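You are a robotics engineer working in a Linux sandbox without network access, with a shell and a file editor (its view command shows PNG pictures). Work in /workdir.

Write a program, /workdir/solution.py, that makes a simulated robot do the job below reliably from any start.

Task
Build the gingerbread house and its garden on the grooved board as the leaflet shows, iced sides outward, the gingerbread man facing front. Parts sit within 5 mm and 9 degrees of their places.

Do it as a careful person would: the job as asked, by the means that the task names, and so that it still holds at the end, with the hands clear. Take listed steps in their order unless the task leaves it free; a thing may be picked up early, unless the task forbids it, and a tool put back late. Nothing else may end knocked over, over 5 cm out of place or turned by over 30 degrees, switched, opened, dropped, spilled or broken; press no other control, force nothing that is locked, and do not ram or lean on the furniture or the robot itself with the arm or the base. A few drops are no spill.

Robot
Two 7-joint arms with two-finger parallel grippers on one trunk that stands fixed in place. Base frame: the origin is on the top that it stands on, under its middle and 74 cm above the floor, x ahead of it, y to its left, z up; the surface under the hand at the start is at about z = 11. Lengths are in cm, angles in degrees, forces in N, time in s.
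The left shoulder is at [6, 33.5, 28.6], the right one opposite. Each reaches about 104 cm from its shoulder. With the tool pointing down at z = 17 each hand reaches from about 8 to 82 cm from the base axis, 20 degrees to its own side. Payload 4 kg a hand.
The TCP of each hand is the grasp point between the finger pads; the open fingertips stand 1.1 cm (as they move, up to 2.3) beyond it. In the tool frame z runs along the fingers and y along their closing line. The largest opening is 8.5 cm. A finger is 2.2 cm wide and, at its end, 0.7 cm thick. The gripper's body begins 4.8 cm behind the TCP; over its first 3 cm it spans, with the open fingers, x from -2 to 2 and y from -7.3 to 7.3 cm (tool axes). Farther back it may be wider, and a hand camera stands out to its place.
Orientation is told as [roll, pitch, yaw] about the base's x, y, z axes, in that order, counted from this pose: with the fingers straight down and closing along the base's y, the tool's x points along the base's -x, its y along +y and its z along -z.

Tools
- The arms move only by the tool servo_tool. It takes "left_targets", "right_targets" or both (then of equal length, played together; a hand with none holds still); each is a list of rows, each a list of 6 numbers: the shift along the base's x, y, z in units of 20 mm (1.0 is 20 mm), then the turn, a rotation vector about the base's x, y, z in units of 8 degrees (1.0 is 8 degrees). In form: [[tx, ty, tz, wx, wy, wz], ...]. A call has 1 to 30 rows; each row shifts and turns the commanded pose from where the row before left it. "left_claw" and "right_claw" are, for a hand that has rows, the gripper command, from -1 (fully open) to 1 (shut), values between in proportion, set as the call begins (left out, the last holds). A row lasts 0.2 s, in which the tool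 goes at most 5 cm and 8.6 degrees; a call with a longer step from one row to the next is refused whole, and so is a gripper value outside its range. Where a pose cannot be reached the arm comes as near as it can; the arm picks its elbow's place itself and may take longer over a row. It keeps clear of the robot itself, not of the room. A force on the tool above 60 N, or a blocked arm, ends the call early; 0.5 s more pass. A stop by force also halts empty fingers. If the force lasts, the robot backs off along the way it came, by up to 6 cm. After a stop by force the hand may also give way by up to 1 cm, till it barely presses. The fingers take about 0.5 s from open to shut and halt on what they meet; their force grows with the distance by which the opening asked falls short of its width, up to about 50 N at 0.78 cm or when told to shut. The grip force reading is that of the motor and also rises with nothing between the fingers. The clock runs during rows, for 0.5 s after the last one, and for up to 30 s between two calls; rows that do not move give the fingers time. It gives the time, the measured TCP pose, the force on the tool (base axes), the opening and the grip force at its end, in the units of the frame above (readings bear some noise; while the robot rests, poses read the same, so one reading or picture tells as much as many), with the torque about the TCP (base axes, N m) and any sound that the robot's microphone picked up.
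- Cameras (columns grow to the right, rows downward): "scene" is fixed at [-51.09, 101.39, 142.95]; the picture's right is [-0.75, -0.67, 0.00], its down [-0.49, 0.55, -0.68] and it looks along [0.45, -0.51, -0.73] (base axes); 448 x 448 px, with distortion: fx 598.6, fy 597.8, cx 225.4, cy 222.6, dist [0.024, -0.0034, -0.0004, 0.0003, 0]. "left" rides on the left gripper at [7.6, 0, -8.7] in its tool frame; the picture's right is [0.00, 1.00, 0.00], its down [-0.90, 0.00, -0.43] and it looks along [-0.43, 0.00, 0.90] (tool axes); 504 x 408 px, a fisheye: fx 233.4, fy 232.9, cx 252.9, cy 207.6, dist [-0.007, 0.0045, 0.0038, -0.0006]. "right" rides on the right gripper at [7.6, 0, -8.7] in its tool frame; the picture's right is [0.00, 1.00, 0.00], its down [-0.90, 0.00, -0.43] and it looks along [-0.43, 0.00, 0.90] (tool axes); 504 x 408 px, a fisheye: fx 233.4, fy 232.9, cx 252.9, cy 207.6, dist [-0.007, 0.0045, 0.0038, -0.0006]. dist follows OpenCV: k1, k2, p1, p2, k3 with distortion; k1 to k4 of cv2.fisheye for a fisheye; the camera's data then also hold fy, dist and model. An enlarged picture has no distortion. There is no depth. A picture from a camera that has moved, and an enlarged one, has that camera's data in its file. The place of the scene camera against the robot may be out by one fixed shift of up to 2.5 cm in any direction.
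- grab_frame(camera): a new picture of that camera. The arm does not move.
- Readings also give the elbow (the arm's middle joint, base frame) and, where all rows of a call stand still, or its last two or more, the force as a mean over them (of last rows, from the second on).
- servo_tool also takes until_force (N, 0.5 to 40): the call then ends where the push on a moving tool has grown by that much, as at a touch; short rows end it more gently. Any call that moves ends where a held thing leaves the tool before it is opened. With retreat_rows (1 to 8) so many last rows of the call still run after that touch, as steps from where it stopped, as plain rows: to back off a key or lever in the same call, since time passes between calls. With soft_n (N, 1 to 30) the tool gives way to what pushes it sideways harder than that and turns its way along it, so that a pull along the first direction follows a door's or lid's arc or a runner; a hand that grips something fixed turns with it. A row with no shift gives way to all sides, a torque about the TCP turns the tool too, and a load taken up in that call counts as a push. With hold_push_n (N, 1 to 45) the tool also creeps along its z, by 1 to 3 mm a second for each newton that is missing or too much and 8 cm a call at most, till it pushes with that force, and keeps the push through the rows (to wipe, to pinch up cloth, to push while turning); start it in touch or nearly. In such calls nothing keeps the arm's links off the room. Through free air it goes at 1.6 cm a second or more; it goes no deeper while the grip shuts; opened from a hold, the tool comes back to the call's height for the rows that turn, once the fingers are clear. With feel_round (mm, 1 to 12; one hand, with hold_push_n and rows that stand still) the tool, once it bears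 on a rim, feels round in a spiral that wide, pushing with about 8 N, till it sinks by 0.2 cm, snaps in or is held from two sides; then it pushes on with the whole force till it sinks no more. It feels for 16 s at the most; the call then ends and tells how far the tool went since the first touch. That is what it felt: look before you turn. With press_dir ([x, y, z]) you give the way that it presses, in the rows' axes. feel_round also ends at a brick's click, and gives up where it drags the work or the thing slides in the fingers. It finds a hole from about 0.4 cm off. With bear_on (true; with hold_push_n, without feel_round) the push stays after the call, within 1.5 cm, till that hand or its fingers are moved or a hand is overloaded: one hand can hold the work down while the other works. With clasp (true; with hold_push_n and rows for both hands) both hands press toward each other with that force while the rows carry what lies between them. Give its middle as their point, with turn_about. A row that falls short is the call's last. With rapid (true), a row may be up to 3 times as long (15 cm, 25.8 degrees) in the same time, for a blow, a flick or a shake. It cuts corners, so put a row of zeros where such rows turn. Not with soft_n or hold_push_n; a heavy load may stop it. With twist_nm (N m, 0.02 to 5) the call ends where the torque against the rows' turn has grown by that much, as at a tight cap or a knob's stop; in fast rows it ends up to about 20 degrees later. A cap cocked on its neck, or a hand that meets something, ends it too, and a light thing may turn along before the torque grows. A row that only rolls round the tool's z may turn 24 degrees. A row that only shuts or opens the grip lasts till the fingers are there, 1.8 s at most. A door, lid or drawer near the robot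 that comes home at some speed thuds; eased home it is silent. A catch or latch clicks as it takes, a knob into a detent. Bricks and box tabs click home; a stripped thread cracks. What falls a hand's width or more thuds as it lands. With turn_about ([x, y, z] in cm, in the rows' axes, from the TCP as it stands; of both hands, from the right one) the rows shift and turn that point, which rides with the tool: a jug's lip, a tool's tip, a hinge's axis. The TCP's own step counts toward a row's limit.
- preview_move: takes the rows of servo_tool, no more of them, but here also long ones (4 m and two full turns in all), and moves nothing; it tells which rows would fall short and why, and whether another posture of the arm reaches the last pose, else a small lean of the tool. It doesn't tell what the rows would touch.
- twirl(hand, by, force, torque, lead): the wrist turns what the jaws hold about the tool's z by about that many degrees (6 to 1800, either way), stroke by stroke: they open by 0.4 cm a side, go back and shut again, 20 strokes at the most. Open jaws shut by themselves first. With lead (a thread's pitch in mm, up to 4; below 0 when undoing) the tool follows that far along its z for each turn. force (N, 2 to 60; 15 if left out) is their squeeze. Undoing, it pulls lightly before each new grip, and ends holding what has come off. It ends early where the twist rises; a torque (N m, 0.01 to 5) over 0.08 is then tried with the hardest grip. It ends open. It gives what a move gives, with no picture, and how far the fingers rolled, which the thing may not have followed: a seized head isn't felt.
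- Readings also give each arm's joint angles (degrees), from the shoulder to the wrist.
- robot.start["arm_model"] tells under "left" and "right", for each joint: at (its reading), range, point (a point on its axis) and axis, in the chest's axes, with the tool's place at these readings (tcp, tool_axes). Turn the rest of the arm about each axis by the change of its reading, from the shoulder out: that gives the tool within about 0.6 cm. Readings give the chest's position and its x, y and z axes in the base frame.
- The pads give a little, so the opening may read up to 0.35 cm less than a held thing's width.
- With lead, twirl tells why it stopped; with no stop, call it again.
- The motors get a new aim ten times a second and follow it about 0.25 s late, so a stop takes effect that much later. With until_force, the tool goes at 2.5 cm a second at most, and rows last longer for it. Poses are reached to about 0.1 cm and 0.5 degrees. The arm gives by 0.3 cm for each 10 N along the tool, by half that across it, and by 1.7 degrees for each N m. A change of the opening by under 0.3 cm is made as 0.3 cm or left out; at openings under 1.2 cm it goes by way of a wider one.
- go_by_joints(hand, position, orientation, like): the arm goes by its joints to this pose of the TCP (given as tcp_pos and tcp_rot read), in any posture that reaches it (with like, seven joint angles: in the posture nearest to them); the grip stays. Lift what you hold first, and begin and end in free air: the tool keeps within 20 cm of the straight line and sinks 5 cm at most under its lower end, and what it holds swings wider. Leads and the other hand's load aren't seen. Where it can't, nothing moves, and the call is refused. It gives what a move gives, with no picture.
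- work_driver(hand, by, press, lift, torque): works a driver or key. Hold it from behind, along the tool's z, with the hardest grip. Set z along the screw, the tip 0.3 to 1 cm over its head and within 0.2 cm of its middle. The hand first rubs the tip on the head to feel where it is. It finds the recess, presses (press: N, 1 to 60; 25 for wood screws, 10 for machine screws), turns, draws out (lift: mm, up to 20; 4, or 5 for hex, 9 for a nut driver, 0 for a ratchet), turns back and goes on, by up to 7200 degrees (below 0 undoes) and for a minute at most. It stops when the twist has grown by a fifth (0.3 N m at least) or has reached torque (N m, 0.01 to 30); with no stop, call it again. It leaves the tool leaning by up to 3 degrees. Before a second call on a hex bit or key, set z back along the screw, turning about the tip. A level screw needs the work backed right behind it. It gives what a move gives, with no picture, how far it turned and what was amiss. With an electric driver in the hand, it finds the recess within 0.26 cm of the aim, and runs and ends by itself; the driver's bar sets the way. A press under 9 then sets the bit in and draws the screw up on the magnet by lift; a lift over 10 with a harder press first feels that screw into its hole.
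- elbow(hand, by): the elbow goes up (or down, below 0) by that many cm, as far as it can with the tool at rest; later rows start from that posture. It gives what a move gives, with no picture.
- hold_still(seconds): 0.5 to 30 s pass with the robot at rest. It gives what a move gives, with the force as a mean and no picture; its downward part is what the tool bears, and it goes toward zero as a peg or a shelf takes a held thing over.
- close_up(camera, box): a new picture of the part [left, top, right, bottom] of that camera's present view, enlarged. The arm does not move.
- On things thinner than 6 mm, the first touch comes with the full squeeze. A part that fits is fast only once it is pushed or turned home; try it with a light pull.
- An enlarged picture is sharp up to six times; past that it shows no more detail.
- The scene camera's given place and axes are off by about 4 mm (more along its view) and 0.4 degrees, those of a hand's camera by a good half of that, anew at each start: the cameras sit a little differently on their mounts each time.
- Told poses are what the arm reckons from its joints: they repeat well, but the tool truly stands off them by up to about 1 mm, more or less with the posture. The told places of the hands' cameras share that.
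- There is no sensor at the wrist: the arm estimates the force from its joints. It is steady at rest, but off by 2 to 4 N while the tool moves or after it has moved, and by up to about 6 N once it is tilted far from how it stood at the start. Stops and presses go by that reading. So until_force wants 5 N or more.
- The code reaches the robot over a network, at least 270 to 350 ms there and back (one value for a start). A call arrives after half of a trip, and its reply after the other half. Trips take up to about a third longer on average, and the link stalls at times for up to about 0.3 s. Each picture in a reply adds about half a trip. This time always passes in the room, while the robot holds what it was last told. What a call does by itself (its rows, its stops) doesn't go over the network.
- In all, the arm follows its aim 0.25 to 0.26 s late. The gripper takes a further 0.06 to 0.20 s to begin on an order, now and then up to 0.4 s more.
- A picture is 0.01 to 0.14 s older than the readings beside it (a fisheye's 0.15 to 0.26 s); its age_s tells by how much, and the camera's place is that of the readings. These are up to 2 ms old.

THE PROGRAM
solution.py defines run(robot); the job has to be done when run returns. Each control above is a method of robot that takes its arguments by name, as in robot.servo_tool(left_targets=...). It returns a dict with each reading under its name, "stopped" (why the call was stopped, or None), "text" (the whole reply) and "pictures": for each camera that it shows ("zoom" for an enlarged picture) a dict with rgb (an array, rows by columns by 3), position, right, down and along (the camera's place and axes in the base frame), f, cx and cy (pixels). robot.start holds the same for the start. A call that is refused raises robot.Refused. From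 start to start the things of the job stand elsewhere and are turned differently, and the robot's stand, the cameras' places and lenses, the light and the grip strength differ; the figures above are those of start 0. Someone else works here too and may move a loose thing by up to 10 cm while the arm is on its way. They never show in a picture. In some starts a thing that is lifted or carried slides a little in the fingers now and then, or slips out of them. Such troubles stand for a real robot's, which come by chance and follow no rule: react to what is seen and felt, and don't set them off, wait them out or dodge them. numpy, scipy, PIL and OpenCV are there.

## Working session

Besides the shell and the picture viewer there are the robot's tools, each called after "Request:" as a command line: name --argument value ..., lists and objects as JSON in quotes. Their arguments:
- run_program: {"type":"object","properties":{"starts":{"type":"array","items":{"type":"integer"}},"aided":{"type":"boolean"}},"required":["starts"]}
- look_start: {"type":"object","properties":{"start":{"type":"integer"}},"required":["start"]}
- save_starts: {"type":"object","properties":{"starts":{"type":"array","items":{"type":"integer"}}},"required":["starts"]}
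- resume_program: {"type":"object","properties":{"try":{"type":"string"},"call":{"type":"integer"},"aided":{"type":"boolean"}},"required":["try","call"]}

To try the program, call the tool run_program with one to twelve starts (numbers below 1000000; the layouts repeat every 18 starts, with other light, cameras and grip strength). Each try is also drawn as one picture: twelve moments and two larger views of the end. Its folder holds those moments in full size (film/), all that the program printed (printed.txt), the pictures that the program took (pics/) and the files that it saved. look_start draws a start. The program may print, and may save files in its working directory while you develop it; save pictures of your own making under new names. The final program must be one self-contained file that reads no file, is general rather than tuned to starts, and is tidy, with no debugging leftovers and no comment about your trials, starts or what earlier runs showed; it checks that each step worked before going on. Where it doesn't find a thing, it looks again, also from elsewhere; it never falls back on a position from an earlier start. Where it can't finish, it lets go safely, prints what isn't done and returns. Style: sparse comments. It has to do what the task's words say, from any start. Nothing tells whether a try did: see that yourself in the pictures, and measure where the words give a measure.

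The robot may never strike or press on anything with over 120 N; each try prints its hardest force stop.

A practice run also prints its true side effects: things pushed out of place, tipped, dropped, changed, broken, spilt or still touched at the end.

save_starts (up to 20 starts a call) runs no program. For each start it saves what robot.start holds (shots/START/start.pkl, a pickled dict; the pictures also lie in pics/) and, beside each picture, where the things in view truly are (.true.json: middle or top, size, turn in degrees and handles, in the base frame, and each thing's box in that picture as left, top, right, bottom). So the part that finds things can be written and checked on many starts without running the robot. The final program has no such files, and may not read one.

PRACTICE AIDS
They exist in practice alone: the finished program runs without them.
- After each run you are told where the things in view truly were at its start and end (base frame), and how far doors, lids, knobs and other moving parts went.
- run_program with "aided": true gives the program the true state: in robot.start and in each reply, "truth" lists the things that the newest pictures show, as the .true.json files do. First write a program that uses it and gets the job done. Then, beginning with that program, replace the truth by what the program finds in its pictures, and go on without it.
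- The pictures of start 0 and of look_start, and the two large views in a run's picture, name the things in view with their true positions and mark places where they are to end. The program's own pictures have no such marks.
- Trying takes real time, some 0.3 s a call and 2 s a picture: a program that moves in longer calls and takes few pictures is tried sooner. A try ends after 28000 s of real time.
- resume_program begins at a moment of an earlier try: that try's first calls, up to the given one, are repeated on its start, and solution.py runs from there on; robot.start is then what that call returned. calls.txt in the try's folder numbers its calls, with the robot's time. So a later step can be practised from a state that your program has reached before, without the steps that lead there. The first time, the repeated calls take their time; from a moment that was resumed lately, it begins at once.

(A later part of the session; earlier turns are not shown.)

```bash
cd /workdir; sed -n 860,1300p solution.py
```

```text
        return found

    def find_on_board(self, part, views):
        """The fit of a part that has been let go on the board, where its foot is hidden and one end may have caught."""
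        shape, hiding = (TOPS[part.kind], []) if part.kind == "chimney" else (part.shape, self.part_solids(part))
        views = [view.hide(hiding, part=part) for view in views]
        floor = TOP + 0.2 - part.pose[2, 3] if part.pose[2, 3] < TOP else -1.0
        starts = [part.pose] + [part.pose @ shift(-0.3 * way, 0.0, 0.6) @ turn("y", way * CAUGHT[part.kind])
                                for way in (-1, 1) if part.kind in CAUGHT and part.place]
        plain, *tilted = (fit(shape, start, views, [0.3, 0.3, 0.3, 3.0, 3.0, 3.0], [0.8, 0.5, 0.3, 0.15],
                              shift(*part.shape.middle), floor=floor) for start in starts)
        better = [each for each in tilted if each.found > plain.found + 5 and each.share > plain.share + 0.05]
        return max(better, key=lambda each: each.found, default=plain)

    def find_again(self, part, view, near):
        """Measures a part's pose anew from above it or from near by; tells whether it may still be there."""
        if part.home == "table":
            self.parts.remove(part)
            found = self.find_loose(part.kind, [view], np.repeat(part.pose[:2, 3], 2) + [-12, 12, -12, 12], 1)
            self.parts = [each for each in self.parts if each not in found] + [part]
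            if found:
                part.pose = min((found[0].pose @ turn("z", yaw) for yaw in (0, 180)),
                                key=lambda pose: part.shape.miss(pose, part.pose))
                return True
        if part.home in HANDS and not near:
            self.measure_rack(part.home, [view], [0.3, 0.3, 0.03, 0.1, 0.1, 1.0], [0.5, 0.3, 0.2])
            return True
        view.hide(self.part_solids(part), part=part)
        seen = self.find_on_board(part, [view]) if part.home == "board" else fit(
            EDGE_ON.get(part.kind, part.shape), part.pose, [view], [0.15, 0.2, 0.03, 0.3, 0.1, 0.4], [0.45, 0.3, 0.15],
            floor=1.4 if part.home in HANDS else -1.0)
        if seen.share > 0.4:
            part.pose = seen.pose
        return seen.share > 0.3 or seen.expected < 15 or part.kind not in LOOSE


# ---------------------------------------------------------------- planning

Grasp = namedtuple("Grasp", "pose width ask wide play cost")
Place = namedtuple("Place", "poses hovers probes lowering asides limit", defaults=[(), 2.3])
Route = namedtuple("Route", "poses over trail")
Plan = namedtuple("Plan", "hand part grasp place target")

FACE_GRIPS = {
    "wall": [(0.0, 6.4, 0.0), (0.0, 7.0, 0.4), (1.0, 7.0, 1.0), (1.8, 7.0, 1.8), (3.0, 6.4, 4.0)],
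    "plain gable": [(0.0, 10.7, 0.0)],
    "doorway gable": [(0.0, 10.7, 0.0)],
    "door": [(0.0, 4.0, 0.0), (0.0, 4.5, 0.3), (0.4, 4.6, 0.8)],
    "lower tree": [(0.0, 6.6, 0.0), (0.0, 7.1, 0.3)],
    "upper tree": [(0.0, 8.15, 0.0)],
    "fence": [(0.0, 3.1, 0.0), (0.0, 3.5, 0.3), (1.44, 3.4, 1.0), (2.6, 3.4, 2.0)],
}
ROUGH = 20.0
RIM = TOP - SEAT
ASIDES = [[(0.0, 0.0), (0.0, 0.0), (0.0, 0.16), (0.0, -0.16)],
          [(0.0, 0.0), (0.18, 0.0), (-0.18, 0.0), (0.0, 0.3), (0.0, -0.3)],
          [(0.18, 0.16), (-0.18, -0.16), (0.18, -0.16), (-0.18, 0.16)]]


@cache
def grasps(kind):
    """Ways to hold a part: the tool's pose in the part's frame, the openings, and how the part can shift.

    The openings asked for squeeze with about 4 N. A ROUGH grasp only serves to set a part aside.
    """
    found = []

    def add(x, z, beyond, yaws, leans, width, ask, tilts, cost=0.0):
        play = np.array([0.4, 0.08, 0.4, tilts[0], 4.0, tilts[1]])
        for yaw, lean in itertools.product(yaws, sorted({sign * lean for lean in leans for sign in (-1, 1)})):
            pose = hand_at((x, 0.0, z), yaw, lean) @ shift(z=beyond + drawn_back(width) - TIP)
            found.append(Grasp(pose, width, ask, min(width + 1.3, WIDEST), play, cost + (lean / 22) ** 2))

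    for offset, z, cost in FACE_GRIPS.get(kind, []):
        for x in sorted({-offset, offset}):
            add(x, z, 1.35, (0, 180), (0, 8, 15, 22, 30, 37, 45), THICK, 0.66, (0.15, 0.15), cost)
    if kind == "fence":
        add(0.0, 2.9, 0.7, (90, 270), (0, 15, 30, 37, 45), 7.2, 7.125, (0.5, 1.0), ROUGH)
    elif kind == "man":
        add(0.0, 6.1, 0.6, (90, 270), (0, 15, 30), 2.0, 1.93, (1.5, 0.5))
    elif kind == "post":
        add(0.0, 5.1, 0.85, range(0, 360, 30), (0, 15, 30, 40), 1.68, 1.525, (3.0, 3.0))
    elif kind == "chimney":
        add(0.0, 3.9, 1.1, (0, 180), (0, 15, 30, 45), 2.8, 2.72, (1.5, 0.5))
        add(0.0, 3.9, 1.1, (90, 270), (0, 15, 30, 45), 4.0, 3.94, (1.5, 0.5), 0.5)
        add(0.0, 3.6, 0.3, (0, 180), (34, 38, 45, 55), 2.8, 2.72, (1.5, 0.5), ROUGH)
        add(0.0, 3.6, 0.3, (90, 270), (34, 38, 45, 55), 4.0, 3.94, (1.5, 0.5), ROUGH)
    elif kind == "roof":
        for lean, beyond in ((0, 0.58), (12, 0.45), (20, 0.33), (27, 0.24)):
            for yaw in range(0, 360, 15):
                add(0.0, 1.55, beyond, [yaw], [lean], 2.12, 2.02, (1.0, 1.5), abs(np.cos(np.radians(yaw))))
    return found


def groove(u, v, yaws):
    """A place that a part is lowered into from a hover. Offsets from it are poses in the board's axes.

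    The first probe ends in free air and the others past a rim, which would raise the force by more than the limit.
    The asides are tried in groups; between two groups the part is measured anew.
    """
    hover, *probes, seated = (shift(z=RIM + z) for z in (0.65, 0.25, -0.35, -0.6, -0.85, -1.1))
    return Place([shift(u, v, SEAT) @ turn("z", yaw) for yaw in yaws], [hover], probes, [seated], ASIDES)


def from_ahead(place):
    """The part comes down ahead of those behind it, so that it does not land on them, and then moves up to them."""
    return place._replace(hovers=[shift(y=-0.35) @ place.hovers[0], *place.hovers])


def against_back(place):
    """Once it is deep in its groove, the part is slid back as far as it goes, which leaves room in front."""
    return place._replace(lowering=[shift(y=0.13) @ offset for offset in (place.probes[-1], *place.lowering)])


def corner_first(place, side, tilt, slide, past):
    """A long foot tips over a rim unfelt, so one corner goes in first and is kept against the groove's end.

    A rim turns such a part in the fingers, so it is measured anew after each miss.
    """
    steps = [(0.35, 0.55, tilt), (0.35, -0.12, tilt), (-slide, -0.12, tilt), (-2 * slide, -0.5, -past),
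             (-2 * slide, -0.85, -past), (0.0, -1.05, 0.0)]
    return place._replace(probes=[shift(side * u, 0.0, RIM + z) @ turn("y", -side * angle) for u, z, angle in steps],
                          asides=[[(0.0, y)] for y in (0.0, 0.0, 0.13, -0.13)], limit=3.5)


def crossing(side):
    poses = [shift(side * 10.6, -4.8, SEAT + 1.3) @ turn("z", yaw) for yaw in (-90, 90)]
    return Place(poses, [shift(z=7.0)], [shift(z=z) for z in (3.9, 3.15, 2.6, 2.2)], [shift(z=0.15)], ASIDES)


def slope(side):
    pose = shift(side * 3.49, 4.5, SEAT + 9.62) @ turn("y", side * 39.85)
    up, out = -side * pose[:3, 0], pose[:3, 2]
    return Place([pose, pose @ turn("z", 180)], [shift(*0.5 * up + 1.2 * out)], [],
                 [shift(*0.45 * up + 0.05 * out), shift(*0.05 * up)])


PLACES = {
    "plain gable": [corner_first(groove(0.0, 10.14, [180]), 1, 3.3, 0.25, 2.6)],
    "wall": [against_back(from_ahead(groove(side * 5.15, 4.5, [side * 90]))) for side in (-1, 1)],
    "doorway gable": [corner_first(from_ahead(groove(0.0, -1.14, [0])), 1, 3.3, 0.25, 2.6)],
    "door": [groove(-2.2, -3.39, [-90, 90])],
    "roof": [slope(-1), slope(1)],
    "chimney": [Place([shift(0.0, 7.5, SEAT + 12.0) @ turn("z", yaw) for yaw in (0, 180)],
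                      [shift(z=1.05)], [], [shift(z=0.1)])],
    "lower tree": [groove(side * 10.6, -4.8, [0, 180]) for side in (-1, 1)],
    "upper tree": [crossing(-1), crossing(1)],
    "man": [groove(4.2, -6.0, [0])],
    "fence": [corner_first(groove(side * 8.5, -10.8, [0, 180]), side, 5.0, 0.15, 4.5) for side in (-1, 1)],
    "post": [groove(side * 2.7, -10.8, range(0, 360, 30)) for side in (-1, 1)],
}
IN_RACK = groove(0.0, 0.0, [])
ON_TABLE = Place([], [shift(z=1.0)], [], [shift(z=0.05)])
ELBOW_ROOM = Shape([rod(10.0, 0.0, 5.0)])


def ready(hand):
    return hand_at((42.0, SIDE[hand] * 19.0, 38.0), 180)


def backed(tool):
    return tool @ shift(z=-4.5)


def raised(tool):
    return shift(z=2.5) @ tool


def let_go(grasp):
    return round(min(grasp.width + 0.9, WIDEST), 1)


def hand_with(opening, part=None, held=None):
    """The solids of a hand and of the part that it holds, in the tool frame."""
    return [(gripper(opening), np.eye(4))] + ([(part.shape, held)] if part else [])


def room(keys, bodies, solids, enough=0.1):
    """The least clearance of the bodies on their way through the keys; less than enough ends the check."""
    least = 2.0
    for tool, (shape, pose) in itertools.product(keys[:1] + (paced(keys, 0.3) if keys[1:] else []), bodies):
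        least = min(least, carry(tool @ pose, shape.corners)[:, 2].min(), clearance(shape, tool @ pose, solids))
        if least < enough:
            break
    return least


def after(joints, trip):
    return joints | {hand: route.trail[-1] for move in trip for hand, route in move.items()}


class Planner:
    """Chooses hand, grasp and place for a part, and finds clear routes for the hands.

    spare widens all margins while a plan is chosen, so that it still holds when things turn out a little otherwise.
    """

    def __init__(self, arms, scene):
        self.arms, self.scene = arms, scene
        self.failures, self.spare = Counter(), 0.0

    # ---- poses

    def station(self):
        """Where a held part is shown to the other hand's camera."""
        return carry(self.scene.board, (0.0, -6.5, 22.5))

    def shown(self, part, held):
        tool = hand_at((0.0, 0.0, 0.0), 180)
        return shift(*(self.station() - carry(tool @ held, part.shape.middle))) @ tool

    def overhead(self, behind=0.0):
        return hand_at(carry(self.scene.board, (0.0, behind - 3.0, 25.0)), 180)

    def lookouts(self, hand):
        """Poses from which the hand's camera overlooks its side of the table."""
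        side, rack = SIDE[hand], self.scene.racks[hand][:3, 3]
        return [hand_at(rack + [-7.0, side * 2.0, 32.0], side * 90), hand_at(rack + [-7.0, 0.0, 30.0], side * 270, 12),
                ready(hand), hand_at((40.0, side * 40.0, 32.0), 180 + side * 30, 15),
                hand_at((28.0, side * 12.0, 32.0), side * 40, 15)]

    def rests(self, hand):
        """Where the free hand can watch from, best first, and then where it only keeps out of the way."""
        station, side, poses = self.station(), SIDE[hand], []
        best = np.degrees(np.arccos(np.clip((28.0 - station[0]) / 29.0, 0.0, 0.5)))
        for bearing, distance, height in ((best, 29, 13.5), (best, 38, 18), (40, 34, 24), (best + 20, 36, 20)):
            tool = hand_at((0.0, 0.0, 0.0), side * bearing + 180, 35 - (height - 13.5))
            eye = station + carry(turn("z", side * bearing), (distance, 0.0, height))
            poses.append(shift(*(eye - (tool @ MOUNT)[:3, 3])) @ tool)
        for bearing, distance in ((15, 36), (45, 28), (75, 26), (110, 26)):
            place = carry(shift(*self.arms[hand].shoulder) @ turn("z", side * bearing), (distance, 0.0, 14.0))
            poses.append(hand_at(place, side * bearing + 180))
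        return [tool for tool in poses
                if self.strain(hand, tool) < np.inf and room([tool], hand_with(WIDEST), self.scene.solids()) > 1.5]

    def hover(self, plan, offset, held):
        """The tool's pose that holds the part at an offset from its place."""
        anchor = frame(self.scene.board[:3, :3], plan.target[:3, 3])
        return anchor @ offset @ inverse(anchor) @ plan.target @ inverse(held)

    def way_down(self, plan, held):
        place = plan.place
        keys = [self.hover(plan, offset, held) for offset in place.hovers + place.probes[:-1] + place.lowering]
        return [raised(keys[0]), *keys]

    # ---- routes

    def apart(self, trails):
        """Whether the arms keep clear of each other as they run through their postures together."""
        for step in range(max(map(len, trails.values()))):
            left, right = (self.arms[hand].balls(trails[hand][:step + 1][-1]) for hand in HANDS)
            gaps = np.linalg.norm(left[:, None] - right, axis=2) - BALL_RADII - BALL_RADII[:, None]
            if gaps.min() < 0.5 + self.spare:
                return False
        return True

    def links_clear(self, hand, trail):
        """Whether the arm stays over the table and off the mast."""
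        y0, y1 = self.scene.table()[2:]
        x, y, _ = np.concatenate([self.arms[hand].balls(joints)[4:] for joints in trail[::2]]).T
        return min(y.min() - y0 - 3.0, y1 + 11.0 - y.max(), np.hypot(x, y).min() - 8.0) > self.spare

    def follow(self, hand, joints, poses):
        return self.arms[hand].follow(joints, poses, 1.0 + 2.5 * self.spare)

    def strain(self, hand, tool):
        """A cost for the posture that reaches a pose; infinite if none does."""
        arm = self.arms[hand]
        joints = arm.posture(tool)
        slack = arm.slack(joints)
        if slack < 1.0 + 2.0 * self.spare or abs(joints[0]) > 135.0:
            return np.inf
        return max(0.0, 15.0 - slack) / 8 + max(0.0, 60.0 - joints[3]) / 15 + (abs(joints[6]) + abs(joints[4])) / 200

    def escapes(self, hand, tool, bodies, solids, ceiling):
        """Poses above the ceiling that lie in a clear straight line from the tool's."""
        rise = ceiling - min(carry(tool @ pose, shape.corners)[:, 2].min() for shape, pose in bodies)
        if rise <= 0.0:
            return [tool]
        margin = min(0.5 + 0.3 * self.spare, room([tool], bodies, solids, -np.inf) - 0.2 + 0.1 * self.spare)
        ways = [(0.0, 0.0), *[tool[:2, 2] / tool[2, 2]] * int(-0.99 < tool[2, 2] < -0.4),
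                *circle(0.6, corners=8), *circle(1.3, corners=8)]
        ends = (shift(x * rise, y * rise, rise) @ tool for x, y in ways)
        return list(itertools.islice((end for end in ends if self.strain(hand, end) < np.inf
                                      and room([tool, end], bodies, solids, margin) >= margin), 4))

    def route(self, hand, joints, lead, goals, bodies, without=None):
        """A way through the lead poses, over the top of things and down through the goals, or None.

        Route.over counts the poses before the way down. The part given as without isn't in the way.
        """
        arm, solids = self.arms[hand], self.scene.solids(without)
        lead = [arm.forward(joints)[0], *lead]
        if len(lead + goals) == 2 and close(lead[0], goals[0], 1.0):
            return Route([], 0, [joints])
        opening, closing = (paced(keys, 0.35) if keys[1:] else [] for keys in (lead, goals))
        tops = [carry(part.pose, part.shape.corners)[:, 2].max() for part in self.scene.parts if part.place]
        for ceiling in (max([13.0, *tops]) + 2.0, 22.0, 29.0):
            firsts, lasts = (self.escapes(hand, tool, bodies, solids, ceiling) for tool in (lead[-1], goals[0]))
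            for first in firsts * bool(lasts):
                rise = self.follow(hand, joints, opening + paced([lead[-1], first]))
                for last in lasts * bool(rise):
                    sweep = arm.sweep(rise[-1], last)
                    poses = opening + paced([lead[-1], first, *sweep])
                    descent = paced([last, goals[0]], 0.8) * (last is not goals[0]) + closing
                    trail = self.follow(hand, joints, poses + descent)
                    if trail and self.links_clear(hand, trail) and all(
                            room([tool], bodies, solids) > 0.45 + 0.25 * self.spare for tool in paced([first, *sweep])):
                        return Route(poses + descent, len(poses), trail)
        return None

    def trip(self, joints, hand, route, onward=()):
        """Moves that take a hand along its route, and the other one clear of the postures that follow; or None.

        A move holds the routes that the hands run together.
        """
        other, ahead = OTHER[hand], [route.trail[-1], *onward]
        for rest in self.rests(other):
            way = self.apart({hand: ahead, other: [self.arms[other].posture(rest)]}) and self.route(
                other, joints[other], [], [rest], hand_with(WIDEST))
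            if way and self.apart({hand: ahead, other: way.trail[-1:]}):
                own, others = {hand: route}, {other: way}
                for trip in ([own | others], [others, own], [own, others]):
                    if all(self.apart({each: move[each].trail if each in move else [after(joints, trip[:index])[each]]
                                       for each in HANDS}) for index, move in enumerate(trip)):
                        return trip
        return None

    def stuck(self, hand, joints):
        return not any(self.route(hand, joints[hand], [], [rest], hand_with(WIDEST)) for rest in self.rests(hand)[::-1])

    def going(self, hand, joints, goal, bodies, without):
        route = self.route(hand, joints[hand], [], [goal], bodies, without)
        return route and self.trip(joints, hand, route)

    def fetching(self, plan, joints):
        """The trip to above the part, and the postures at the station with it (or just above its home); or None."""
        hand, part, grasp = plan[:3]
        tool, held = part.pose @ grasp.pose, inverse(grasp.pose)
        there = self.route(hand, joints[hand], [], [backed(tool), tool], hand_with(grasp.wide), part)
        goal = self.shown(part, held) if plan.place.poses else raised(tool)
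        back = there and self.route(hand, there.trail[-1], [raised(tool)][:len(plan.place.poses)], [goal],
                                    hand_with(grasp.width, part, held), part)
        above = back and Route(there.poses[:there.over], there.over, there.trail[:there.over + 1])
        trip = above and self.trip(joints, hand, above, there.trail[there.over:] + back.trail)
        return trip and (trip, after(joints, trip) | {hand: back.trail[-1]})

    def bringing(self, plan, joints, held):
        """The trip that brings the held part to the first hover over its place, or None."""
        hand, part, grasp = plan[:3]
        keys = self.way_down(plan, held)
        route = self.route(hand, joints[hand], [], keys[:2], hand_with(grasp.width, part, held), part)
        onward = route and self.follow(hand, route.trail[-1], paced([*keys[1:], backed(keys[-1])]))
        return onward and self.trip(joints, hand, route, onward)

    # ---- choosing

    def vacancies(self, kind):
        return [place for place in PLACES[kind] if all(part.place is not place for part in self.scene.parts)]

    def destinations(self, hand, part):
        """The part's free places on the board, as (cost, place, pose)."""
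        return [((part.kind != "post") * 0.3 * rank, place, self.scene.board @ pose)
                for place in self.vacancies(part.kind) for rank, pose in enumerate(place.poses)]

    def asides(self, hand, part):
        """Places from which the part would be easier to take: its rack's far groove, or open spots on the table."""
        scene, solids = self.scene, self.scene.solids(part)
        if part.home in HANDS:
            target = scene.racks[part.home] @ shift(z=0.4)
            free = clearance(part.shape, target, scene.part_solids()) > 1.0
            return [(0.0, IN_RACK, target)] * int(free)
        x0, x1, y0, y1 = scene.table() + [8, -8, 8, -8]
        spots = sorted((abs(np.hypot(*(self.arms[hand].shoulder[:2] - (x, y))) - 42.0) / 5, x, y)
                       for x in np.arange(max(x0, 10.0), x1, 4.0) for y in np.arange(y0, y1, 4.0))
        spots = itertools.islice((spot for spot in spots if clearance(ELBOW_ROOM, shift(*spot[1:]), solids) > 0), 4)
        return [(cost, ON_TABLE, shift(x, y) @ turn("z", heading(part.pose) + yaw))
                for cost, x, y in spots for yaw in range(0, 360, 45)] * (part.kind in LOOSE)

    def options(self, kind, destinations):
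        """Plans for a part of that kind that the arms reach, with their costs."""
        for hand, part in itertools.product(HANDS, self.scene.waiting(kind)):
            def cost(pose, grasp):
                across = SIDE[hand] * carry(inverse(self.scene.board), pose[:3, 3])[0]
                return np.clip(across / 5, 0.0, 3.0) + self.strain(hand, pose @ grasp.pose)

            ends = destinations(hand, part)
            for grasp in grasps(kind):
                first = grasp.cost + cost(part.pose, grasp) + 3.0 * self.failures[hand, id(part), id(grasp)]
                for extra, place, target in ends * int(first < np.inf):
                    total = first + extra + cost(target, grasp)
                    if total < np.inf and not (place.poses and grasp.cost >= ROUGH):
                        yield total, Plan(hand, part, grasp, place, target)

    def pick_room(self, plan):
        tool, solids = plan.part.pose @ plan.grasp.pose, self.scene.solids(plan.part)
        return min(room([tool, backed(tool)], hand_with(plan.grasp.wide), solids),
                   room([tool, raised(tool)], hand_with(plan.grasp.width), solids))

    def put_room(self, plan):
        keys, solids = self.way_down(plan, inverse(plan.grasp.pose)), self.scene.solids(plan.part)
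        return min(room([keys[-1], backed(keys[-1])], hand_with(let_go(plan.grasp)), solids),
                   room(keys[::-1], hand_with(plan.grasp.width), solids))

    def in_sight(self, plan):
        """Whether the hand's camera has a free view of the part at its place."""
        eye = (plan.target @ plan.grasp.pose @ MOUNT)[:3, 3]
        ray = np.linspace(eye, carry(plan.target, plan.part.shape.middle), 50)[:-8]
        return all(shape.gap(carry(inverse(pose), ray)) > 0.0 for shape, pose in self.scene.part_solids(plan.part))

    def choose(self, options, joints):
        """The easiest plan with room to spare, else with less, and its first trip; None if there is none."""
        options, known = sorted(options, key=lambda option: option[0]), {}

        def once(key, work, *arguments):
            if (work, key) not in known:
                known[work, key] = work(*arguments)
            return known[work, key]

        for margin, surcharge in ((0.5, 2.5), (0.3, 5.0), (0.12, 9.0), (0.12, np.inf)):
            for cost, plan in options:
                pick = plan.hand, id(plan.part), id(plan.grasp)
                put = *pick, id(plan.target)
                if cost > options[0][0] + surcharge:
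                    break
                if surcharge < np.inf and not once(put, self.in_sight, plan):
                    continue
                if once(pick, self.pick_room, plan) >= margin and once(put, self.put_room, plan) >= margin:
                    fetch = once(pick, self.fetching, plan, joints)
                    if fetch and once(put, self.bringing, plan, fetch[1], inverse(plan.grasp.pose)):
                        return plan, fetch[0]
        return None

    def plan(self, kind, joints, destinations, spare=1.0):
        self.spare = spare
        chosen = not any(self.stuck(hand, joints) for hand in HANDS) and self.choose(
            self.options(kind, destinations), joints)
        self.spare = 0.0
        return chosen

    def warily(self, work, *arguments):
```

```bash
cd /workdir; sed -n 1300,1730p solution.py
```

```text
    def warily(self, work, *arguments):
        """The work's result with wide margins, or else with narrow ones."""
        self.spare = 1.0
        result = work(*arguments)
        self.spare = 0.0
        return result or work(*arguments)


# ---------------------------------------------------------------- the job

RESTS_ON = {"roof": ("plain gable", "doorway gable", "wall"), "chimney": ("roof",), "upper tree": ("lower tree",)}


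class Builder:
    """plan is that of the part in the fingers, if there is one, and held is that part's pose in the tool frame."""

    def __init__(self, robot):
        self.rig = Rig(robot)
        self.scene = Scene(self.rig.arms)
        self.planner = Planner(self.rig.arms, self.scene)
        self.errors = {}
        self.plan = self.held = self.origin = self.tries = None

    # ---- moving

    def move(self, hand, keys, pace, opening=None, rest=0):
        rig = self.rig
        rig.move({hand: paced([rig.aims[hand], *keys], pace)}, {} if opening is None else {hand: opening}, rest)
        self.check(hand, keys[-1])

    def check(self, hand, goal):
        if self.rig.stopped or not self.rig.at(hand, goal):
            raise Trouble(self.rig.stopped or "the hand fell short")

    def travel(self, trip, openings=None):
        if not trip:
            raise Trouble("there is no clear way")
        for move in trip:
            paths = {hand: route.poses for hand, route in move.items() if route.poses}
            if paths:
                self.rig.move(paths, {hand: gap for hand, gap in (openings or {}).items() if hand in paths}, rest=1)
            for hand, path in paths.items():
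                self.check(hand, path[-1])

    def go(self, hand, goal):
        """Takes a hand to the goal, with the part that it holds or else open."""
        planner, plan = self.planner, self.plan
        bodies = hand_with(plan.grasp.width, plan.part, self.held) if plan else hand_with(WIDEST)
        self.travel(planner.warily(planner.going, hand, self.rig.joints, goal, bodies, plan and plan.part),
                    {each: WIDEST for each in HANDS if not (plan and each == hand)})

    def swing_in(self, hand):
        """Poses that lift an arm that points outward and swing it ahead about its shoulder, away from the room."""
        arm, joints, keys = self.rig.arms[hand], self.rig.joints[hand].copy(), [self.rig.tools[hand]]
        x, y, _ = arm.forward(joints)[1][5] - arm.shoulder
        outward = SIDE[hand] * np.degrees(np.arctan2(y, x))
        if outward > 25.0:
            for index, by in [(1, -np.clip(joints[1], -10.0, 10.0))] * 4 + [(0, (outward - 15.0) / 3)] * 12:
                joints[index] += by / 4
                keys.append(arm.forward(joints)[0])
        return paced(keys + [lifted(keys[-1], 38.0)], 0.6)

    def inmost_first(self, hands):
        return sorted(hands, key=lambda hand: SIDE[hand] * self.rig.tools[hand][1, 3])

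    def get_ready(self):
        """Brings both hands in over the table, from wherever they start, and shuts them."""
        self.rig.move({hand: self.swing_in(hand) for hand in HANDS})
        for hand in self.inmost_first(HANDS):
            self.rig.jump(hand, ready(hand))
        self.rig.move({}, dict.fromkeys(HANDS, 0.0), rest=1)

    def regroup(self, hands):
        """Raises empty hands and unwinds their arms."""
        rig = self.rig
        for hand in self.inmost_first(hands):
            bodies = hand_with(round(float(rig.opening[hand]), 1))
            ends = self.planner.escapes(hand, rig.tools[hand], bodies, self.scene.solids(), 30.0)
            if ends and not rig.at(hand, ends[0]):
                rig.move({hand: paced([rig.aims[hand], ends[0]], 0.6)})
            if not ends or rig.tools[hand][2, 3] < 25.0:
                raise Trouble("a hand is hemmed in")
            rig.move({hand: self.swing_in(hand)})
            rig.jump(hand, ready(hand))

    # ---- looking

    def survey(self):
        rig, scene = self.rig, self.scene
        views = {hand: [rig.look(hand)] for hand in HANDS}
        if not scene.find_fixtures([views[hand][0] for hand in HANDS]):
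            rig.move({hand: paced([rig.aims[hand], shift(-4.0, 0.0, 8.0) @ rig.aims[hand]]) for hand in HANDS}, rest=1)
            views = {hand: [*views[hand], rig.look(hand)] for hand in HANDS}
            if not scene.find_fixtures(views["left"] + views["right"]):
                raise Trouble("the board and the racks are not in view")
        for index in range(2):
            rig.move({hand: paced([rig.aims[hand], *arm.sweep(rig.joints[hand], self.planner.lookouts(hand)[index])])
                      for hand, arm in rig.arms.items()}, rest=1)
            for hand in HANDS:
                views[hand].append(rig.look(hand))
        seams = [seam(rig.look(hand, carry(rig.tools[hand], [(1.1, 0.0, 0.0)]))) for hand in HANDS]
        rig.mounts, scene.board = calibrate(views, seams, scene.board)
        for hand in HANDS:
            for view in views[hand]:
                view.pose = view.tool @ rig.mounts[hand]
        views = views["left"] + views["right"]
        scene.measure_fixtures(views)
        for kind, count in LOOSE.items():
            scene.find_loose(kind, views, scene.table() + [1, -1, 1, -1], count)
        for kind in LOOSE:
            self.look_for(kind)

    def look_for(self, kind):
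        """Searches the table from one lookout after another for the missing parts of that kind."""
        scene, views = self.scene, []
        lookouts = zip(*([(hand, tool) for tool in self.planner.lookouts(hand)] for hand in HANDS))
        for hand, tool in itertools.chain(*lookouts):
            if scene.missing(kind) <= 0:
                return
            with suppress(Trouble):
                self.go(hand, tool)
            views += [self.rig.look(each) for each in HANDS]
            scene.find_loose(kind, views, scene.table() + [1, -1, 1, -1], scene.missing(kind))

    def register(self, hand, view):
        """Measures the error of the hand's told pose against the board."""
        view.hide(self.scene.robot + self.scene.part_solids())
        seen = fit(BOARD, self.scene.board, [view], [0.15, 0.15, 0.15, 0.25, 0.25, 0.25], [0.5, 0.3, 0.15])
        error = self.scene.board @ inverse(seen.pose) if seen.found > 25 and seen.share > 0.5 else np.eye(4)
        self.errors[hand] = (view.tool, error)

    def watch(self, hand, part):
        """Both cameras' views of a part by a hand, and that hand's true pose."""
        rig, scene, other = self.rig, self.scene, OTHER[hand]
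        own = rig.look(hand)
        if self.plan:
            part.pose = own.tool @ self.held
        self.register(hand, own)
        if other not in self.errors or not rig.at(other, self.errors[other][0]):
            self.register(other, rig.look(other, carry(scene.board, BOARD.corners)))
        side = rig.look(other, part.surround(1.2))
        for each, view in ((hand, own), (other, side)):
            view.pose = self.errors[each][1] @ view.pose
            view.hide(scene.part_solids(part), part=part)
        return [own, side], self.errors[hand][1] @ own.tool

    def overlook(self, hand, behind):
        """Both cameras' views of all that is on the board, with this hand above it."""
        for way in (behind, 0.0):
            with suppress(Trouble):
                self.go(hand, self.planner.overhead(way))
                break
        points = carry(self.scene.board, [*BOARD.corners, (0.0, 7.5, 18.0)])
        views = [self.rig.look(each, points) for each in HANDS]
        for each, view in zip(HANDS, views):
            self.register(each, view)
            view.pose = self.errors[each][1] @ view.pose
        return views

    # ---- picking

    def choose(self, kind):
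        """A plan for a part of that kind: to build it in, or else to set it where it is easier to take."""
        planner = self.planner
        if not self.scene.waiting(kind):
            self.look_for(kind)
        if not self.scene.waiting(kind):
            raise Impasse("it is nowhere to be seen")
        chosen = planner.plan(kind, self.rig.joints, planner.destinations)
        if not chosen:
            self.regroup(HANDS)
            chosen = next(filter(None, (planner.plan(kind, self.rig.joints, ends, spare) for spare in (1.0, 0.0)
                                        for ends in (planner.destinations, planner.asides))), None)
        if not chosen:
            raise Impasse("there is no way to reach it")
        return chosen

    def fetch(self, plan, trip):
        rig, scene = self.rig, self.scene
        hand, part, grasp = plan[:3]
        planned = part.pose
        self.travel(trip, {hand: 0.0, OTHER[hand]: WIDEST})
        if rig.opening[hand] > 0.3:
            rig.move({}, {hand: 0.0}, rest=1)
        scene.find_again(part, rig.look(hand), near=False)
        if part.shape.miss(part.pose, planned) > 1.0:
            raise Trouble("it has been moved")
        self.move(hand, [backed(part.pose @ grasp.pose)], 0.8, grasp.wide, rest=1)
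        if not scene.find_again(part, rig.look(hand, None if part.home == "table" else part.surround()), near=True):
            scene.parts.remove(part)
            raise Trouble("it is gone")
        if part.shape.miss(part.pose, planned) > 1.2:
            raise Trouble("it has been moved")
        tool = part.pose @ grasp.pose
        try:
            if not self.grip(hand, grasp, tool):
                scene.parts.remove(part)
                raise Trouble("it is not whole between the fingers")
        except Trouble:
            self.withdraw(hand, grasp.wide)
            raise
        if plan.place is IN_RACK:
            plan = plan._replace(target=plan.target @ inverse(planned) @ part.pose)
        self.plan, self.held, self.origin, self.tries = plan, inverse(grasp.pose), part.pose, itertools.count()
        self.move(hand, [raised(tool)], 0.25)

    def grip(self, hand, grasp, tool):
        """Closes the fingers just enough to hold a biscuit without crushing it; tells whether they hold it.

        They keep to the opening asked only if they were shut empty before.
        """
        rig = self.rig
        for less in (0.0, 0.03, 0.06, 0.09):
            if less:
                self.withdraw(hand, grasp.wide)
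                for opening in (0.0, grasp.wide):
                    rig.move({}, {hand: opening}, rest=1)
            self.move(hand, [backed(tool), tool], 0.3)
            rig.move({}, {hand: grasp.ask - less}, rest=2)
            if rig.stopped or rig.opening[hand] > grasp.width + 0.15:
                rig.move({hand: []}, rest=3)
            if rig.squeeze[hand] > 1.5:
                break
        return 1.5 < rig.squeeze[hand] < 25.0

    def withdraw(self, hand, opening):
        rig = self.rig
        rig.move({}, {hand: opening}, rest=2)
        rig.move({hand: paced([rig.aims[hand], backed(rig.aims[hand])], 0.3)})

    def show(self):
        """Brings the part before the other hand's camera and measures how it lies in the fingers."""
        hand, part, grasp = self.plan[:3]
        self.go(hand, self.planner.shown(part, self.held))
        views, tool = self.watch(hand, part)
        prior, fits = tool @ inverse(grasp.pose), []
        swung = [(tool @ turn("y", swing) @ self.held, 0) for swing in (0, -12, 12, -25, 25)]
        for start, first in [(prior, 3), (tool @ self.held, 3), *swung]:
            fits.append(fit(part.shape, start, views, grasp.play * [1, 1, 1, 1, 3, 1],
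                            [0.9, 0.6, 0.35, 0.25, 0.17, 0.12][first:], grasp.pose, prior))
            seen = max(fits, key=merit)
            if not first and seen.share > 0.7:
                break
        if seen.share < 0.35:
            raise Trouble("it is not seen in the fingers")
        self.held = inverse(tool) @ seen.pose

    # ---- placing

    def steer(self, offsets, pace, aside=(0.0, 0.0)):
        """Takes the part through offsets from its place, as far as the fingers have room. Gives the upward force."""
        hand, part, grasp, place, target = self.plan
        plan, keys = self.plan._replace(target=target @ shift(*aside)), []
        error = self.errors[hand][1] if place.poses else np.eye(4)
        bodies, solids = hand_with(let_go(grasp)), self.scene.solids(part)
        for offset in offsets:
            tools = [shift(z=short) @ self.planner.hover(plan, offset, self.held) for short in np.arange(0.0, 0.9, 0.1)]
            keys.append(inverse(error) @ next((tool for tool in tools if room([tool], bodies, solids) > 0.1), tools[0]))
        self.rig.move({hand: paced([self.rig.aims[hand], *keys], pace)})
        self.check(hand, keys[-1])
        return self.rig.force[hand][2]

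    def as_held(self, views, pose, floor=-1.0):
        """The part's fit near a pose, free to have shifted in the fingers."""
        _, part, grasp = self.plan[:3]
        return fit(part.shape, pose, views, grasp.play, [0.6, 0.35, 0.2, 0.12], grasp.pose, floor=floor)

    def take_aim(self):
        """Measures the hovering part against the board."""
        hand, part, grasp = self.plan[:3]
        views, tool = self.watch(hand, part)
        seen = fit(part.shape, tool @ self.held, views, np.minimum(grasp.play, [0.12, 0.08, 0.12, 0.5, 0.5, 0.5]),
                   [0.4, 0.25, 0.15, 0.1], frame(grasp.pose[:3, :3], part.shape.middle))
        loose = self.as_held(views, tool @ self.held)
        better = 1.3 * seen.found + 8
        if 0.3 * seen.expected > better or (loose.found > better and part.shape.miss(loose.pose, seen.pose) > 0.45):
            raise Trouble("it has shifted in the fingers")
        self.held = inverse(tool) @ seen.pose

    def feel_in(self):
        """Lowers the part by steps; where a rim stops it, tries again a little aside. Gives the aside that worked."""
        place = self.plan.place
        for misses, aside in enumerate(place.asides[next(self.tries) % len(place.asides)]):
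            limit = self.steer([place.hovers[-1], place.probes[0]], 0.15, aside) + place.limit
            if all(self.steer([offset], 0.06, aside) < limit for offset in place.probes[1:]):
                slide = self.slide() if place.poses else 0.0
                if slide < 0.25 or (misses and self.make_up(slide, aside, limit)):
                    return aside
                break
            self.steer(place.hovers[-1:], 0.15, aside)
        raise Trouble("it does not go in")

    def slide(self):
        """Looks how far a rim has pushed the part up in the fingers."""
        hand, part = self.plan[:2]
        views, tool = self.watch(hand, part)
        plain, risen = (self.as_held(views, shift(z=z) @ tool @ self.held, 1.0) for z in (0.0, 0.6))
        seen = risen if merit(risen) > merit(plain) + 0.1 * plain.expected + 2 else plain
        slide = (carry(seen.pose, part.shape.middle) - carry(tool @ self.held, part.shape.middle))[2]
        return slide

    def make_up(self, slide, aside, limit):
        """Lowers the part by as much as it has slid up in the fingers; tells whether it went down freely."""
        tool = self.rig.tools[self.plan.hand]
        self.held = inverse(tool) @ shift(z=min(slide, 0.9) - 0.1) @ tool @ self.held
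        return self.steer(self.plan.place.probes[-1:], 0.06, aside) < limit and self.slide() < 0.35

    def lower(self):
        place = self.plan.place
        for index, offset in enumerate(place.hovers * bool(place.poses)):
            if index:
                self.steer([offset], 0.1)
            self.take_aim()
        self.steer(place.lowering, 0.08, self.feel_in() if place.probes else (0.0, 0.0))

    def put(self):
        """Takes the held part to where its plan ends, and lets go."""
        rig, planner, plan = self.rig, self.planner, self.plan
        hand, part, grasp, place, target = plan
        if place.poses:
            self.show()
        self.travel(planner.warily(planner.bringing, plan, rig.joints, self.held)
                    or planner.warily(planner.bringing, plan, rig.joints, inverse(grasp.pose)))
        try:
            self.lower()
        except Trouble:
            top = planner.way_down(plan, self.held)[0][2, 3]
            rig.move({hand: paced([rig.aims[hand], lifted(rig.aims[hand], top)], 0.2)})
            raise
        self.plan, part.pose = None, target
        self.withdraw(hand, let_go(grasp))
        if place.poses:
            part.home, part.place = "board", place
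            if part.kind in CAUGHT or not self.sits(part, self.watch(hand, part)[0]):
                self.review([part], hand, 16.0 * ("gable" in part.kind))
        elif place is ON_TABLE:
            part.home = "table"

    def put_back(self):
        """Lets go of the held part where it came from, or else where it can stand."""
        plan, part = self.plan, self.plan.part
        ends = [(0.0, ON_TABLE if part.kind in LOOSE else IN_RACK, self.origin)] * (part.home != "board")
        for _, place, target in ends + self.planner.asides(plan.hand, part)[:8]:
            self.plan = plan._replace(place=place, target=target)
            with suppress(Trouble):
                return self.put()
            if self.plan is None:
                return None
        self.plan = plan
        raise Trouble("there is nowhere to put it down")

    # ---- checking

    def sits(self, part, views):
        """Whether a part that was built in is still at its place, as far as the views can tell."""
        part.seen = self.scene.find_on_board(part, views)
        middle = shift(*part.shape.middle)
        return part.seen.expected < 20 or (
            part.seen.share > 0.3 and part.shape.miss(part.seen.pose, part.pose) < 0.9
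            and close(part.pose @ middle, part.seen.pose @ middle, 0.5, 8.0))

    def review(self, parts, hand, behind=0.0):
        """Looks at the parts from above. One that is off its place waits there to be taken again."""
        views = self.overlook(hand, behind)
        for part in [part for part in parts if not self.sits(part, views)]:
            if any(each.place and part.kind in RESTS_ON.get(each.kind, ()) for each in self.scene.parts):
                print(f"The {part.kind} may be off its place.")
            elif part.seen.share > 0.3:
                part.pose, part.place = part.seen.pose, None
            else:
                self.scene.parts.remove(part)

    # ---- the whole

    def step(self, kind, setbacks):
        """Builds one part in, or sets it aside. One that keeps failing is put back, to be taken in another way."""
        if self.plan is None:
            plan, trip = self.choose(kind)
            self.planner.failures[plan.hand, id(plan.part), id(plan.grasp)] += setbacks > 1
            self.fetch(plan, trip)
        elif setbacks % 5 == 0:
            self.put_back()
            return
        else:
            self.rig.call("elbow", hand=self.plan.hand, by=30.0)
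            if self.planner.stuck(OTHER[self.plan.hand], self.rig.joints):
                self.regroup([OTHER[self.plan.hand]])
        self.put()

    def complete(self, kind):
        setbacks = 0
        for _ in range(15):
            if not self.planner.vacancies(kind):
                return
            try:
                self.step(kind, setbacks)
            except Impasse as impasse:
                print(f"The {kind} has to wait: {impasse}.")
                break
            except Trouble:
                setbacks += 1
                if self.plan and self.rig.squeeze[self.plan.hand] < 0.7:
                    self.plan.part.pose, self.plan = self.origin, None
        if self.plan:
            self.put_back()

    def build(self):
        """Goes through the leaflet's steps, and once more for what the review finds amiss."""
        for _ in range(2):
            for kind in PLACES:
                if not any(map(self.planner.vacancies, RESTS_ON.get(kind, ()))):
                    self.complete(kind)
            hand = min(HANDS, key=lambda each: np.linalg.norm(self.rig.tools[each] - self.planner.overhead()))
            self.review([part for part in self.scene.parts if part.place], hand)
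            if not any(map(self.planner.vacancies, PLACES)):
                break


def run(robot):
    builder = Builder(robot)
    try:
        builder.get_ready()
        builder.survey()
        builder.build()
    except Trouble as trouble:
        print("Stopped:", trouble)
    if builder.scene.parts and builder.plan is None:
        with suppress(Trouble):
            builder.regroup(HANDS)
    undone = [kind for kind in PLACES for _ in builder.planner.vacancies(kind)]
    print("Not in place: " + ", ".join(undone) if undone else "The house and its garden are built.")
```

```bash
cd /workdir; cat dev/z1.py; echo ------; cat dev/ed.py; echo ------; cat dev/mk.sh; echo -----; cat dev/clean.py; echo ----; cat dev/wrap.py; echo; ls runs | tail -45
```

```text
from core import *
from cp import pics,pic
P=pics('028_start3026'); d=load('031_start3026'); sn=d['snaps'][6]; board=sn['board']; print(sn['kind'],sum(p[3] is not None for p in sn['parts']))
parts=[Part(k,p,h) for k,p,h,_ in sn['parts']]
part=[q for q,p in zip(parts,sn['parts']) if q.kind=='roof' and p[3] is None][0]
others=[(q.shape,q.pose) for q in parts if q is not part]
def watch(a,b,held):
    own=View(pic(P[a]),sn['mounts']['right']); side=View(pic(P[b]),sn['mounts']['left'])
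    own.own=[(gripper(2.1,False),own.tool),(gripper(8.5),side.tool)]; side.own=[(gripper(2.1),own.tool),(gripper(8.5,False),side.tool)]
    part.pose=own.tool@held
    own.hide(others+[(part.shape,part.pose)]); s=fit(BOARD,board,[own],[.15,.15,.15,.25,.25,.25],[.5,.3,.15]); e=board@inverse(s.pose) if s.found>25 and s.share>.5 else np.eye(4)
    own.pose=e@own.pose; side.pose=E@side.pose
    for v in(own,side): v.hide(others,part=part)
    return [own,side],e@own.tool
v=View(pic(P[181]),sn['mounts']['left']); v.hide(others); s=fit(BOARD,board,[v],[.15,.15,.15,.25,.25,.25],[.5,.3,.15]); E=board@inverse(s.pose); print(s.found,s.expected)
ims=[];names=[]
for a,b,c,e in((180,182,184,185),(189,190,192,193),(231,232,234,235),(255,256,258,259)):
    best=None
    for g in grasps('roof'):
        if abs(g.pose[1,0])<.9: continue
        views,tool=watch(a,b,inverse(g.pose)); s=fit(part.shape,tool@inverse(g.pose),views,g.play*[1,1,1,1,3,1],[.25,.17,.12],g.pose)
        if best is None or merit(s)>merit(best[0]): best=(s,g,inverse(tool)@s.pose)
    s,g,held=best; print('show',s.found,s.expected,g.pose[:3,2],difference(inverse(g.pose),held))
    views,tool=watch(c,e,held)
    seen=fit(part.shape,tool@held,views,np.minimum(g.play,[.12,.08,.12,.5,.5,.5]),[.4,.25,.15,.1],frame(g.pose[:3,:3],part.shape.middle))
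    loose=fit(part.shape,tool@held,views,g.play,[.6,.35,.2,.12],g.pose)
    print(' hover',seen.found,seen.expected,loose.found,loose.expected,part.shape.miss(loose.pose,seen.pose),difference(tool@held,seen.pose))
    for v in views: ims.append(cv2.resize(overlay(v,[(part.shape,seen.pose)],2),(700,700))); names.append(str(c))
save('dev/a.png',mont(ims[:4],2,names[:4]))
------
def sub(path, a, b):
    s=open(path).read(); assert s.count(a)==1,(path,a,s.count(a)); open(path,'w').write(s.replace(a,b))
G,S,V,A,C,P,J=('/workdir/src/'+n for n in('m0_geom.py','m1_shapes.py','m2_vision.py','m3_arm.py','m4_scene.py','m5_plan.py','m6_job.py'))
------
#!/bin/bash
cd /workdir; cat src/m*.py dev/wrap.py > solution.py; [ -n "$1" ] && echo "$1" >> solution.py; python3 -m py_compile solution.py && echo built; date
-----
import ast, glob, re
text = ''.join(open(f).read() for f in sorted(glob.glob('/workdir/src/m*.py')))
drop = set()
for node in ast.walk(ast.parse(text)):
    if isinstance(node, ast.Expr) and isinstance(node.value, ast.Call) and getattr(node.value.func, 'id', '') == 'report':
        drop |= set(range(node.lineno, node.end_lineno + 1))
    if isinstance(node, ast.FunctionDef) and node.name == 'report':
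        drop |= set(range(node.lineno, node.end_lineno + 3))
text = ''.join(l for i, l in enumerate(text.splitlines(True), 1) if i not in drop)
for old, new in [("        before = part.pose\n", ""), ("except Trouble as trouble:\n                setbacks", "except Trouble:\n                setbacks")]:
    assert text.count(old) == 1, old
    text = text.replace(old, new)
assert 'report' not in text
open('/workdir/solution.py', 'w').write(text)
compile(text, 'solution.py', 'exec')
tree = ast.parse(text)
names = [n.id for n in ast.walk(tree) if isinstance(n, ast.Name) and isinstance(n.ctx, ast.Load)] + [n.attr for n in ast.walk(tree) if isinstance(n, ast.Attribute) and isinstance(n.ctx, ast.Load)]
for n in ast.walk(tree):
    if isinstance(n, (ast.FunctionDef, ast.ClassDef)) and n.name not in names and not n.name.startswith('__'): print('unused def', n.name)
    if isinstance(n, ast.Name) and isinstance(n.ctx, ast.Store) and n.id not in names and n.id != '_': print('unused name', n.id)
    if isinstance(n, ast.Attribute) and isinstance(n.ctx, ast.Store) and n.attr not in names: print('unused attr', n.attr)
    if isinstance(n, ast.alias) and n.name not in names: print('unused import', n.name)
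    if isinstance(n, ast.FunctionDef):
        loads = {x.id for x in ast.walk(n) if isinstance(x, ast.Name) and isinstance(x.ctx, ast.Load)}
        for x in ast.walk(n):
            if isinstance(x, ast.Name) and isinstance(x.ctx, ast.Store) and x.id not in loads and x.id != '_': print('unused local', n.name, x.id)
            if isinstance(x, ast.arg) and x.arg not in loads and x.arg != 'self': print('unused arg', n.name, x.arg)
print(len(text.splitlines()), 'lines; longest', max(map(len, text.splitlines())))
----


# ================= development wrapper
import pickle as _pk, time as _tm, traceback as _tb
LIMIT = 99
def wrap(degrees): return (degrees + 180.0) % 360.0 - 180.0
_log, _notes, _snaps, _B = [], [], [], [None]
class _Done(Exception): pass
class _Rec:
    def __init__(s, robot): s._r, s.start, s.Refused = robot, robot.start, robot.Refused
    def __getattr__(s, name):
        def call(**k):
            try: r = getattr(s._r, name)(**k)
            except s._r.Refused as e:
                _log.append((name, k, dict(refused=str(e)))); raise
            q = dict(r); q['pictures'] = {c: {a: b for a, b in p.items() if a != 'rgb'} for c, p in r.get('pictures', {}).items()}
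            _log.append((name, k, q)); return r
        return call
def _f(v, n=2): return '(' + ' '.join(f'{x:.{n}f}' for x in np.ravel(v)) + ')'
def _d(a, b):
    d = difference(a, b); return _f(d[:3]) + _f(np.degrees(d[3:]), 1)
def _truth(shape, pose):
    for n, k, r in _log[::-1]:
        if r.get('truth'):
            c = carry(pose, shape.middle); t = min(r['truth'], key=lambda t: np.linalg.norm(c - t['centre']))
            return f" T {t['name'][:9]}{_f(_B[0].scene.board[:3,:3].T @ (t['centre'] - c), 2)} y{wrap(t['yaw']-heading(pose)):.0f} t{t['tilt']}" if np.linalg.norm(c - t['centre']) < 3 else ''
    return ''
def _force(h): return _f(next(r for n, k, r in _log[::-1] if h + '_wrist_force' in r)[h + '_wrist_force'], 1)
def report(tag, *a):
    b = _B[0]; rig = b.rig; s = ''
    if tag == 'plan':
        p = a[0]; s = f"== {p.part.kind} {p.hand} g{_f(p.grasp.pose[:3,3],1)} z{_f(p.grasp.pose[:3,2])} at {_f(p.part.pose[:2,3],0)} to {_f((inverse(b.scene.board)@p.target)[:2,3],1)} j{_f(rig.joints[p.hand],0)}"
    elif tag in ('again', 'near'): s = _d(a[1], a[0].pose) + _truth(a[0].shape, a[0].pose)
    elif tag == 'down': return HOOK and HOOK(tag, *a)
    elif tag == 'sighted': s = f"{a[2].found}/{a[2].expected}"
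    elif tag == 'grip': s = f"{rig.opening[a[0]]:.2f} {rig.squeeze[a[0]]:.1f}N F{_force(a[0])} {rig.stopped or ''}"
    elif tag == 'register': s = f"{a[0]} {a[2].found}/{a[2].expected} {_d(b.scene.board, a[2].pose)}"
    elif tag in ('inspect', 'hover', 'probe', 'released', 'verify'):
        p, views, seen, ref = a[:4]
        if tag == 'released': p = Plan('left', p, None, None, None); s = p.part.kind[:7] + ' '
        s += f"{seen.found}/{seen.expected} {_d(ref, seen.pose)} sd{_f(np.sqrt(np.diag(seen.covariance))[:3])}{_truth(p.part.shape, seen.pose)}" + (f" g{rig.opening[p.hand]:.2f}/{rig.squeeze[p.hand]:.1f}" if p.grasp else '')
        if tag == 'hover': s += f" L{a[4].found}"
        if tag == 'probe': s += f" RISE {a[4]:.2f} dF {a[5]:.1f}"
    elif tag == 'felt': s = f'{a[0]} {a[1]:.1f}' + (' MISS' if a[1] > 2.3 else '')
    elif tag == 'steer':
        p, goal, held = a; s = _d(goal @ held, rig.tools[p.hand] @ held) + f" F{_force(p.hand)} {rig.stopped or ''}"
    else: s = ' '.join(map(str, a))
    if _log and _log[-1][2].get('heard'): s += f" HEARD {_log[-1][2]['heard']}"
    t = next((r['time_s'] for n, k, r in _log[::-1] if 'time_s' in r), 0)
    _notes.append(f'{len(_log)} {t:.0f}s {tag} {s}')
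    if HOOK: HOOK(tag, *a)
HOOK = None
_init, _fetch, _run = Builder.__init__, Builder.choose, run
def _init2(s, robot): _B[0] = s; _init(s, robot)
def _fetch2(s, kind):
    sc = s.scene
    if sum(p.place is not None for p in sc.parts) >= LIMIT: raise _Done()
    _snaps.append(dict(call=len(_log), board=sc.board, leaflet=sc.leaflet, racks=dict(sc.racks), mounts=s.rig.mounts, kind=kind,
        parts=[(p.kind, p.pose, p.home, None if p.place is None else [x is p.place for x in PLACES[p.kind]].index(True)) for p in sc.parts]))
    return _fetch(s, kind)
Builder.__init__, Builder.choose = _init2, _fetch2
INJECT, _tried, _off, _insert, _hover = [], set(), [None], Builder.feel_in, Planner.hover
def _insert2(s):
    key = round(s.rig.robot.start['left_tcp_pos'][0], 2)
    if key in INJECT and s.plan.place.probes and id(s.plan.place) not in _tried:
        rng = np.random.default_rng(len(_tried) + int(key * 100)); _tried.add(id(s.plan.place))
        d = np.zeros(3); d[1 if s.plan.part.kind in ('wall', 'plain gable', 'doorway gable') or rng.random() < .6 else 0] = rng.choice([-1, 1]) * rng.choice([.15, .2, .3])
        report('inject', d); _off[0] = s.plan.target[:3, :3] @ d
    try: return _insert(s)
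    finally: _off[0] = None
def _hover2(s, *a): return _hover(s, *a) if _off[0] is None else shift(*_off[0]) @ _hover(s, *a)
Builder.feel_in, Planner.hover = _insert2, _hover2
SKIP = ()
_complete = Builder.complete
def _complete2(s, kind):
    if kind in SKIP: return
    return _complete(s, kind)
Builder.complete = _complete2
def run(robot):
    try: _run(_Rec(robot))
    except _Done: pass
    except Exception: print(_tb.format_exc()[-700:])
    finally:
        print('placed', sum(p.place is not None for p in _B[0].scene.parts))
        if type(robot).__name__ != 'Replay':
            _pk.dump(dict(log=_log, snaps=_snaps, start={k: ({c: {a: b for a, b in p.items() if a != 'rgb'} for c, p in v.items()} if k == 'pictures' else v) for k, v in robot.start.items()}), open('log.pkl', 'wb'))
            open('notes.txt', 'w').write('\n'.join(_notes) + '\n')

025_start66
025_start67
025_start68
025_start70
025_start71
026_start57
026_start59
026_start62
026_start63
026_start65
026_start69
026_start78
026_start79
026_start82
026_start85
026_start86
026_start89
027_start100
027_start101
027_start90
027_start91
027_start92
027_start93
027_start94
027_start95
027_start96
027_start97
027_start98
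027_start99
028_start1008
028_start102
028_start103
028_start104
028_start105
028_start106
028_start107
028_start2017
028_start3026
028_start4035
028_start5044
028_start6053
029_start3
030_start3
031_start3026
031_start94
```

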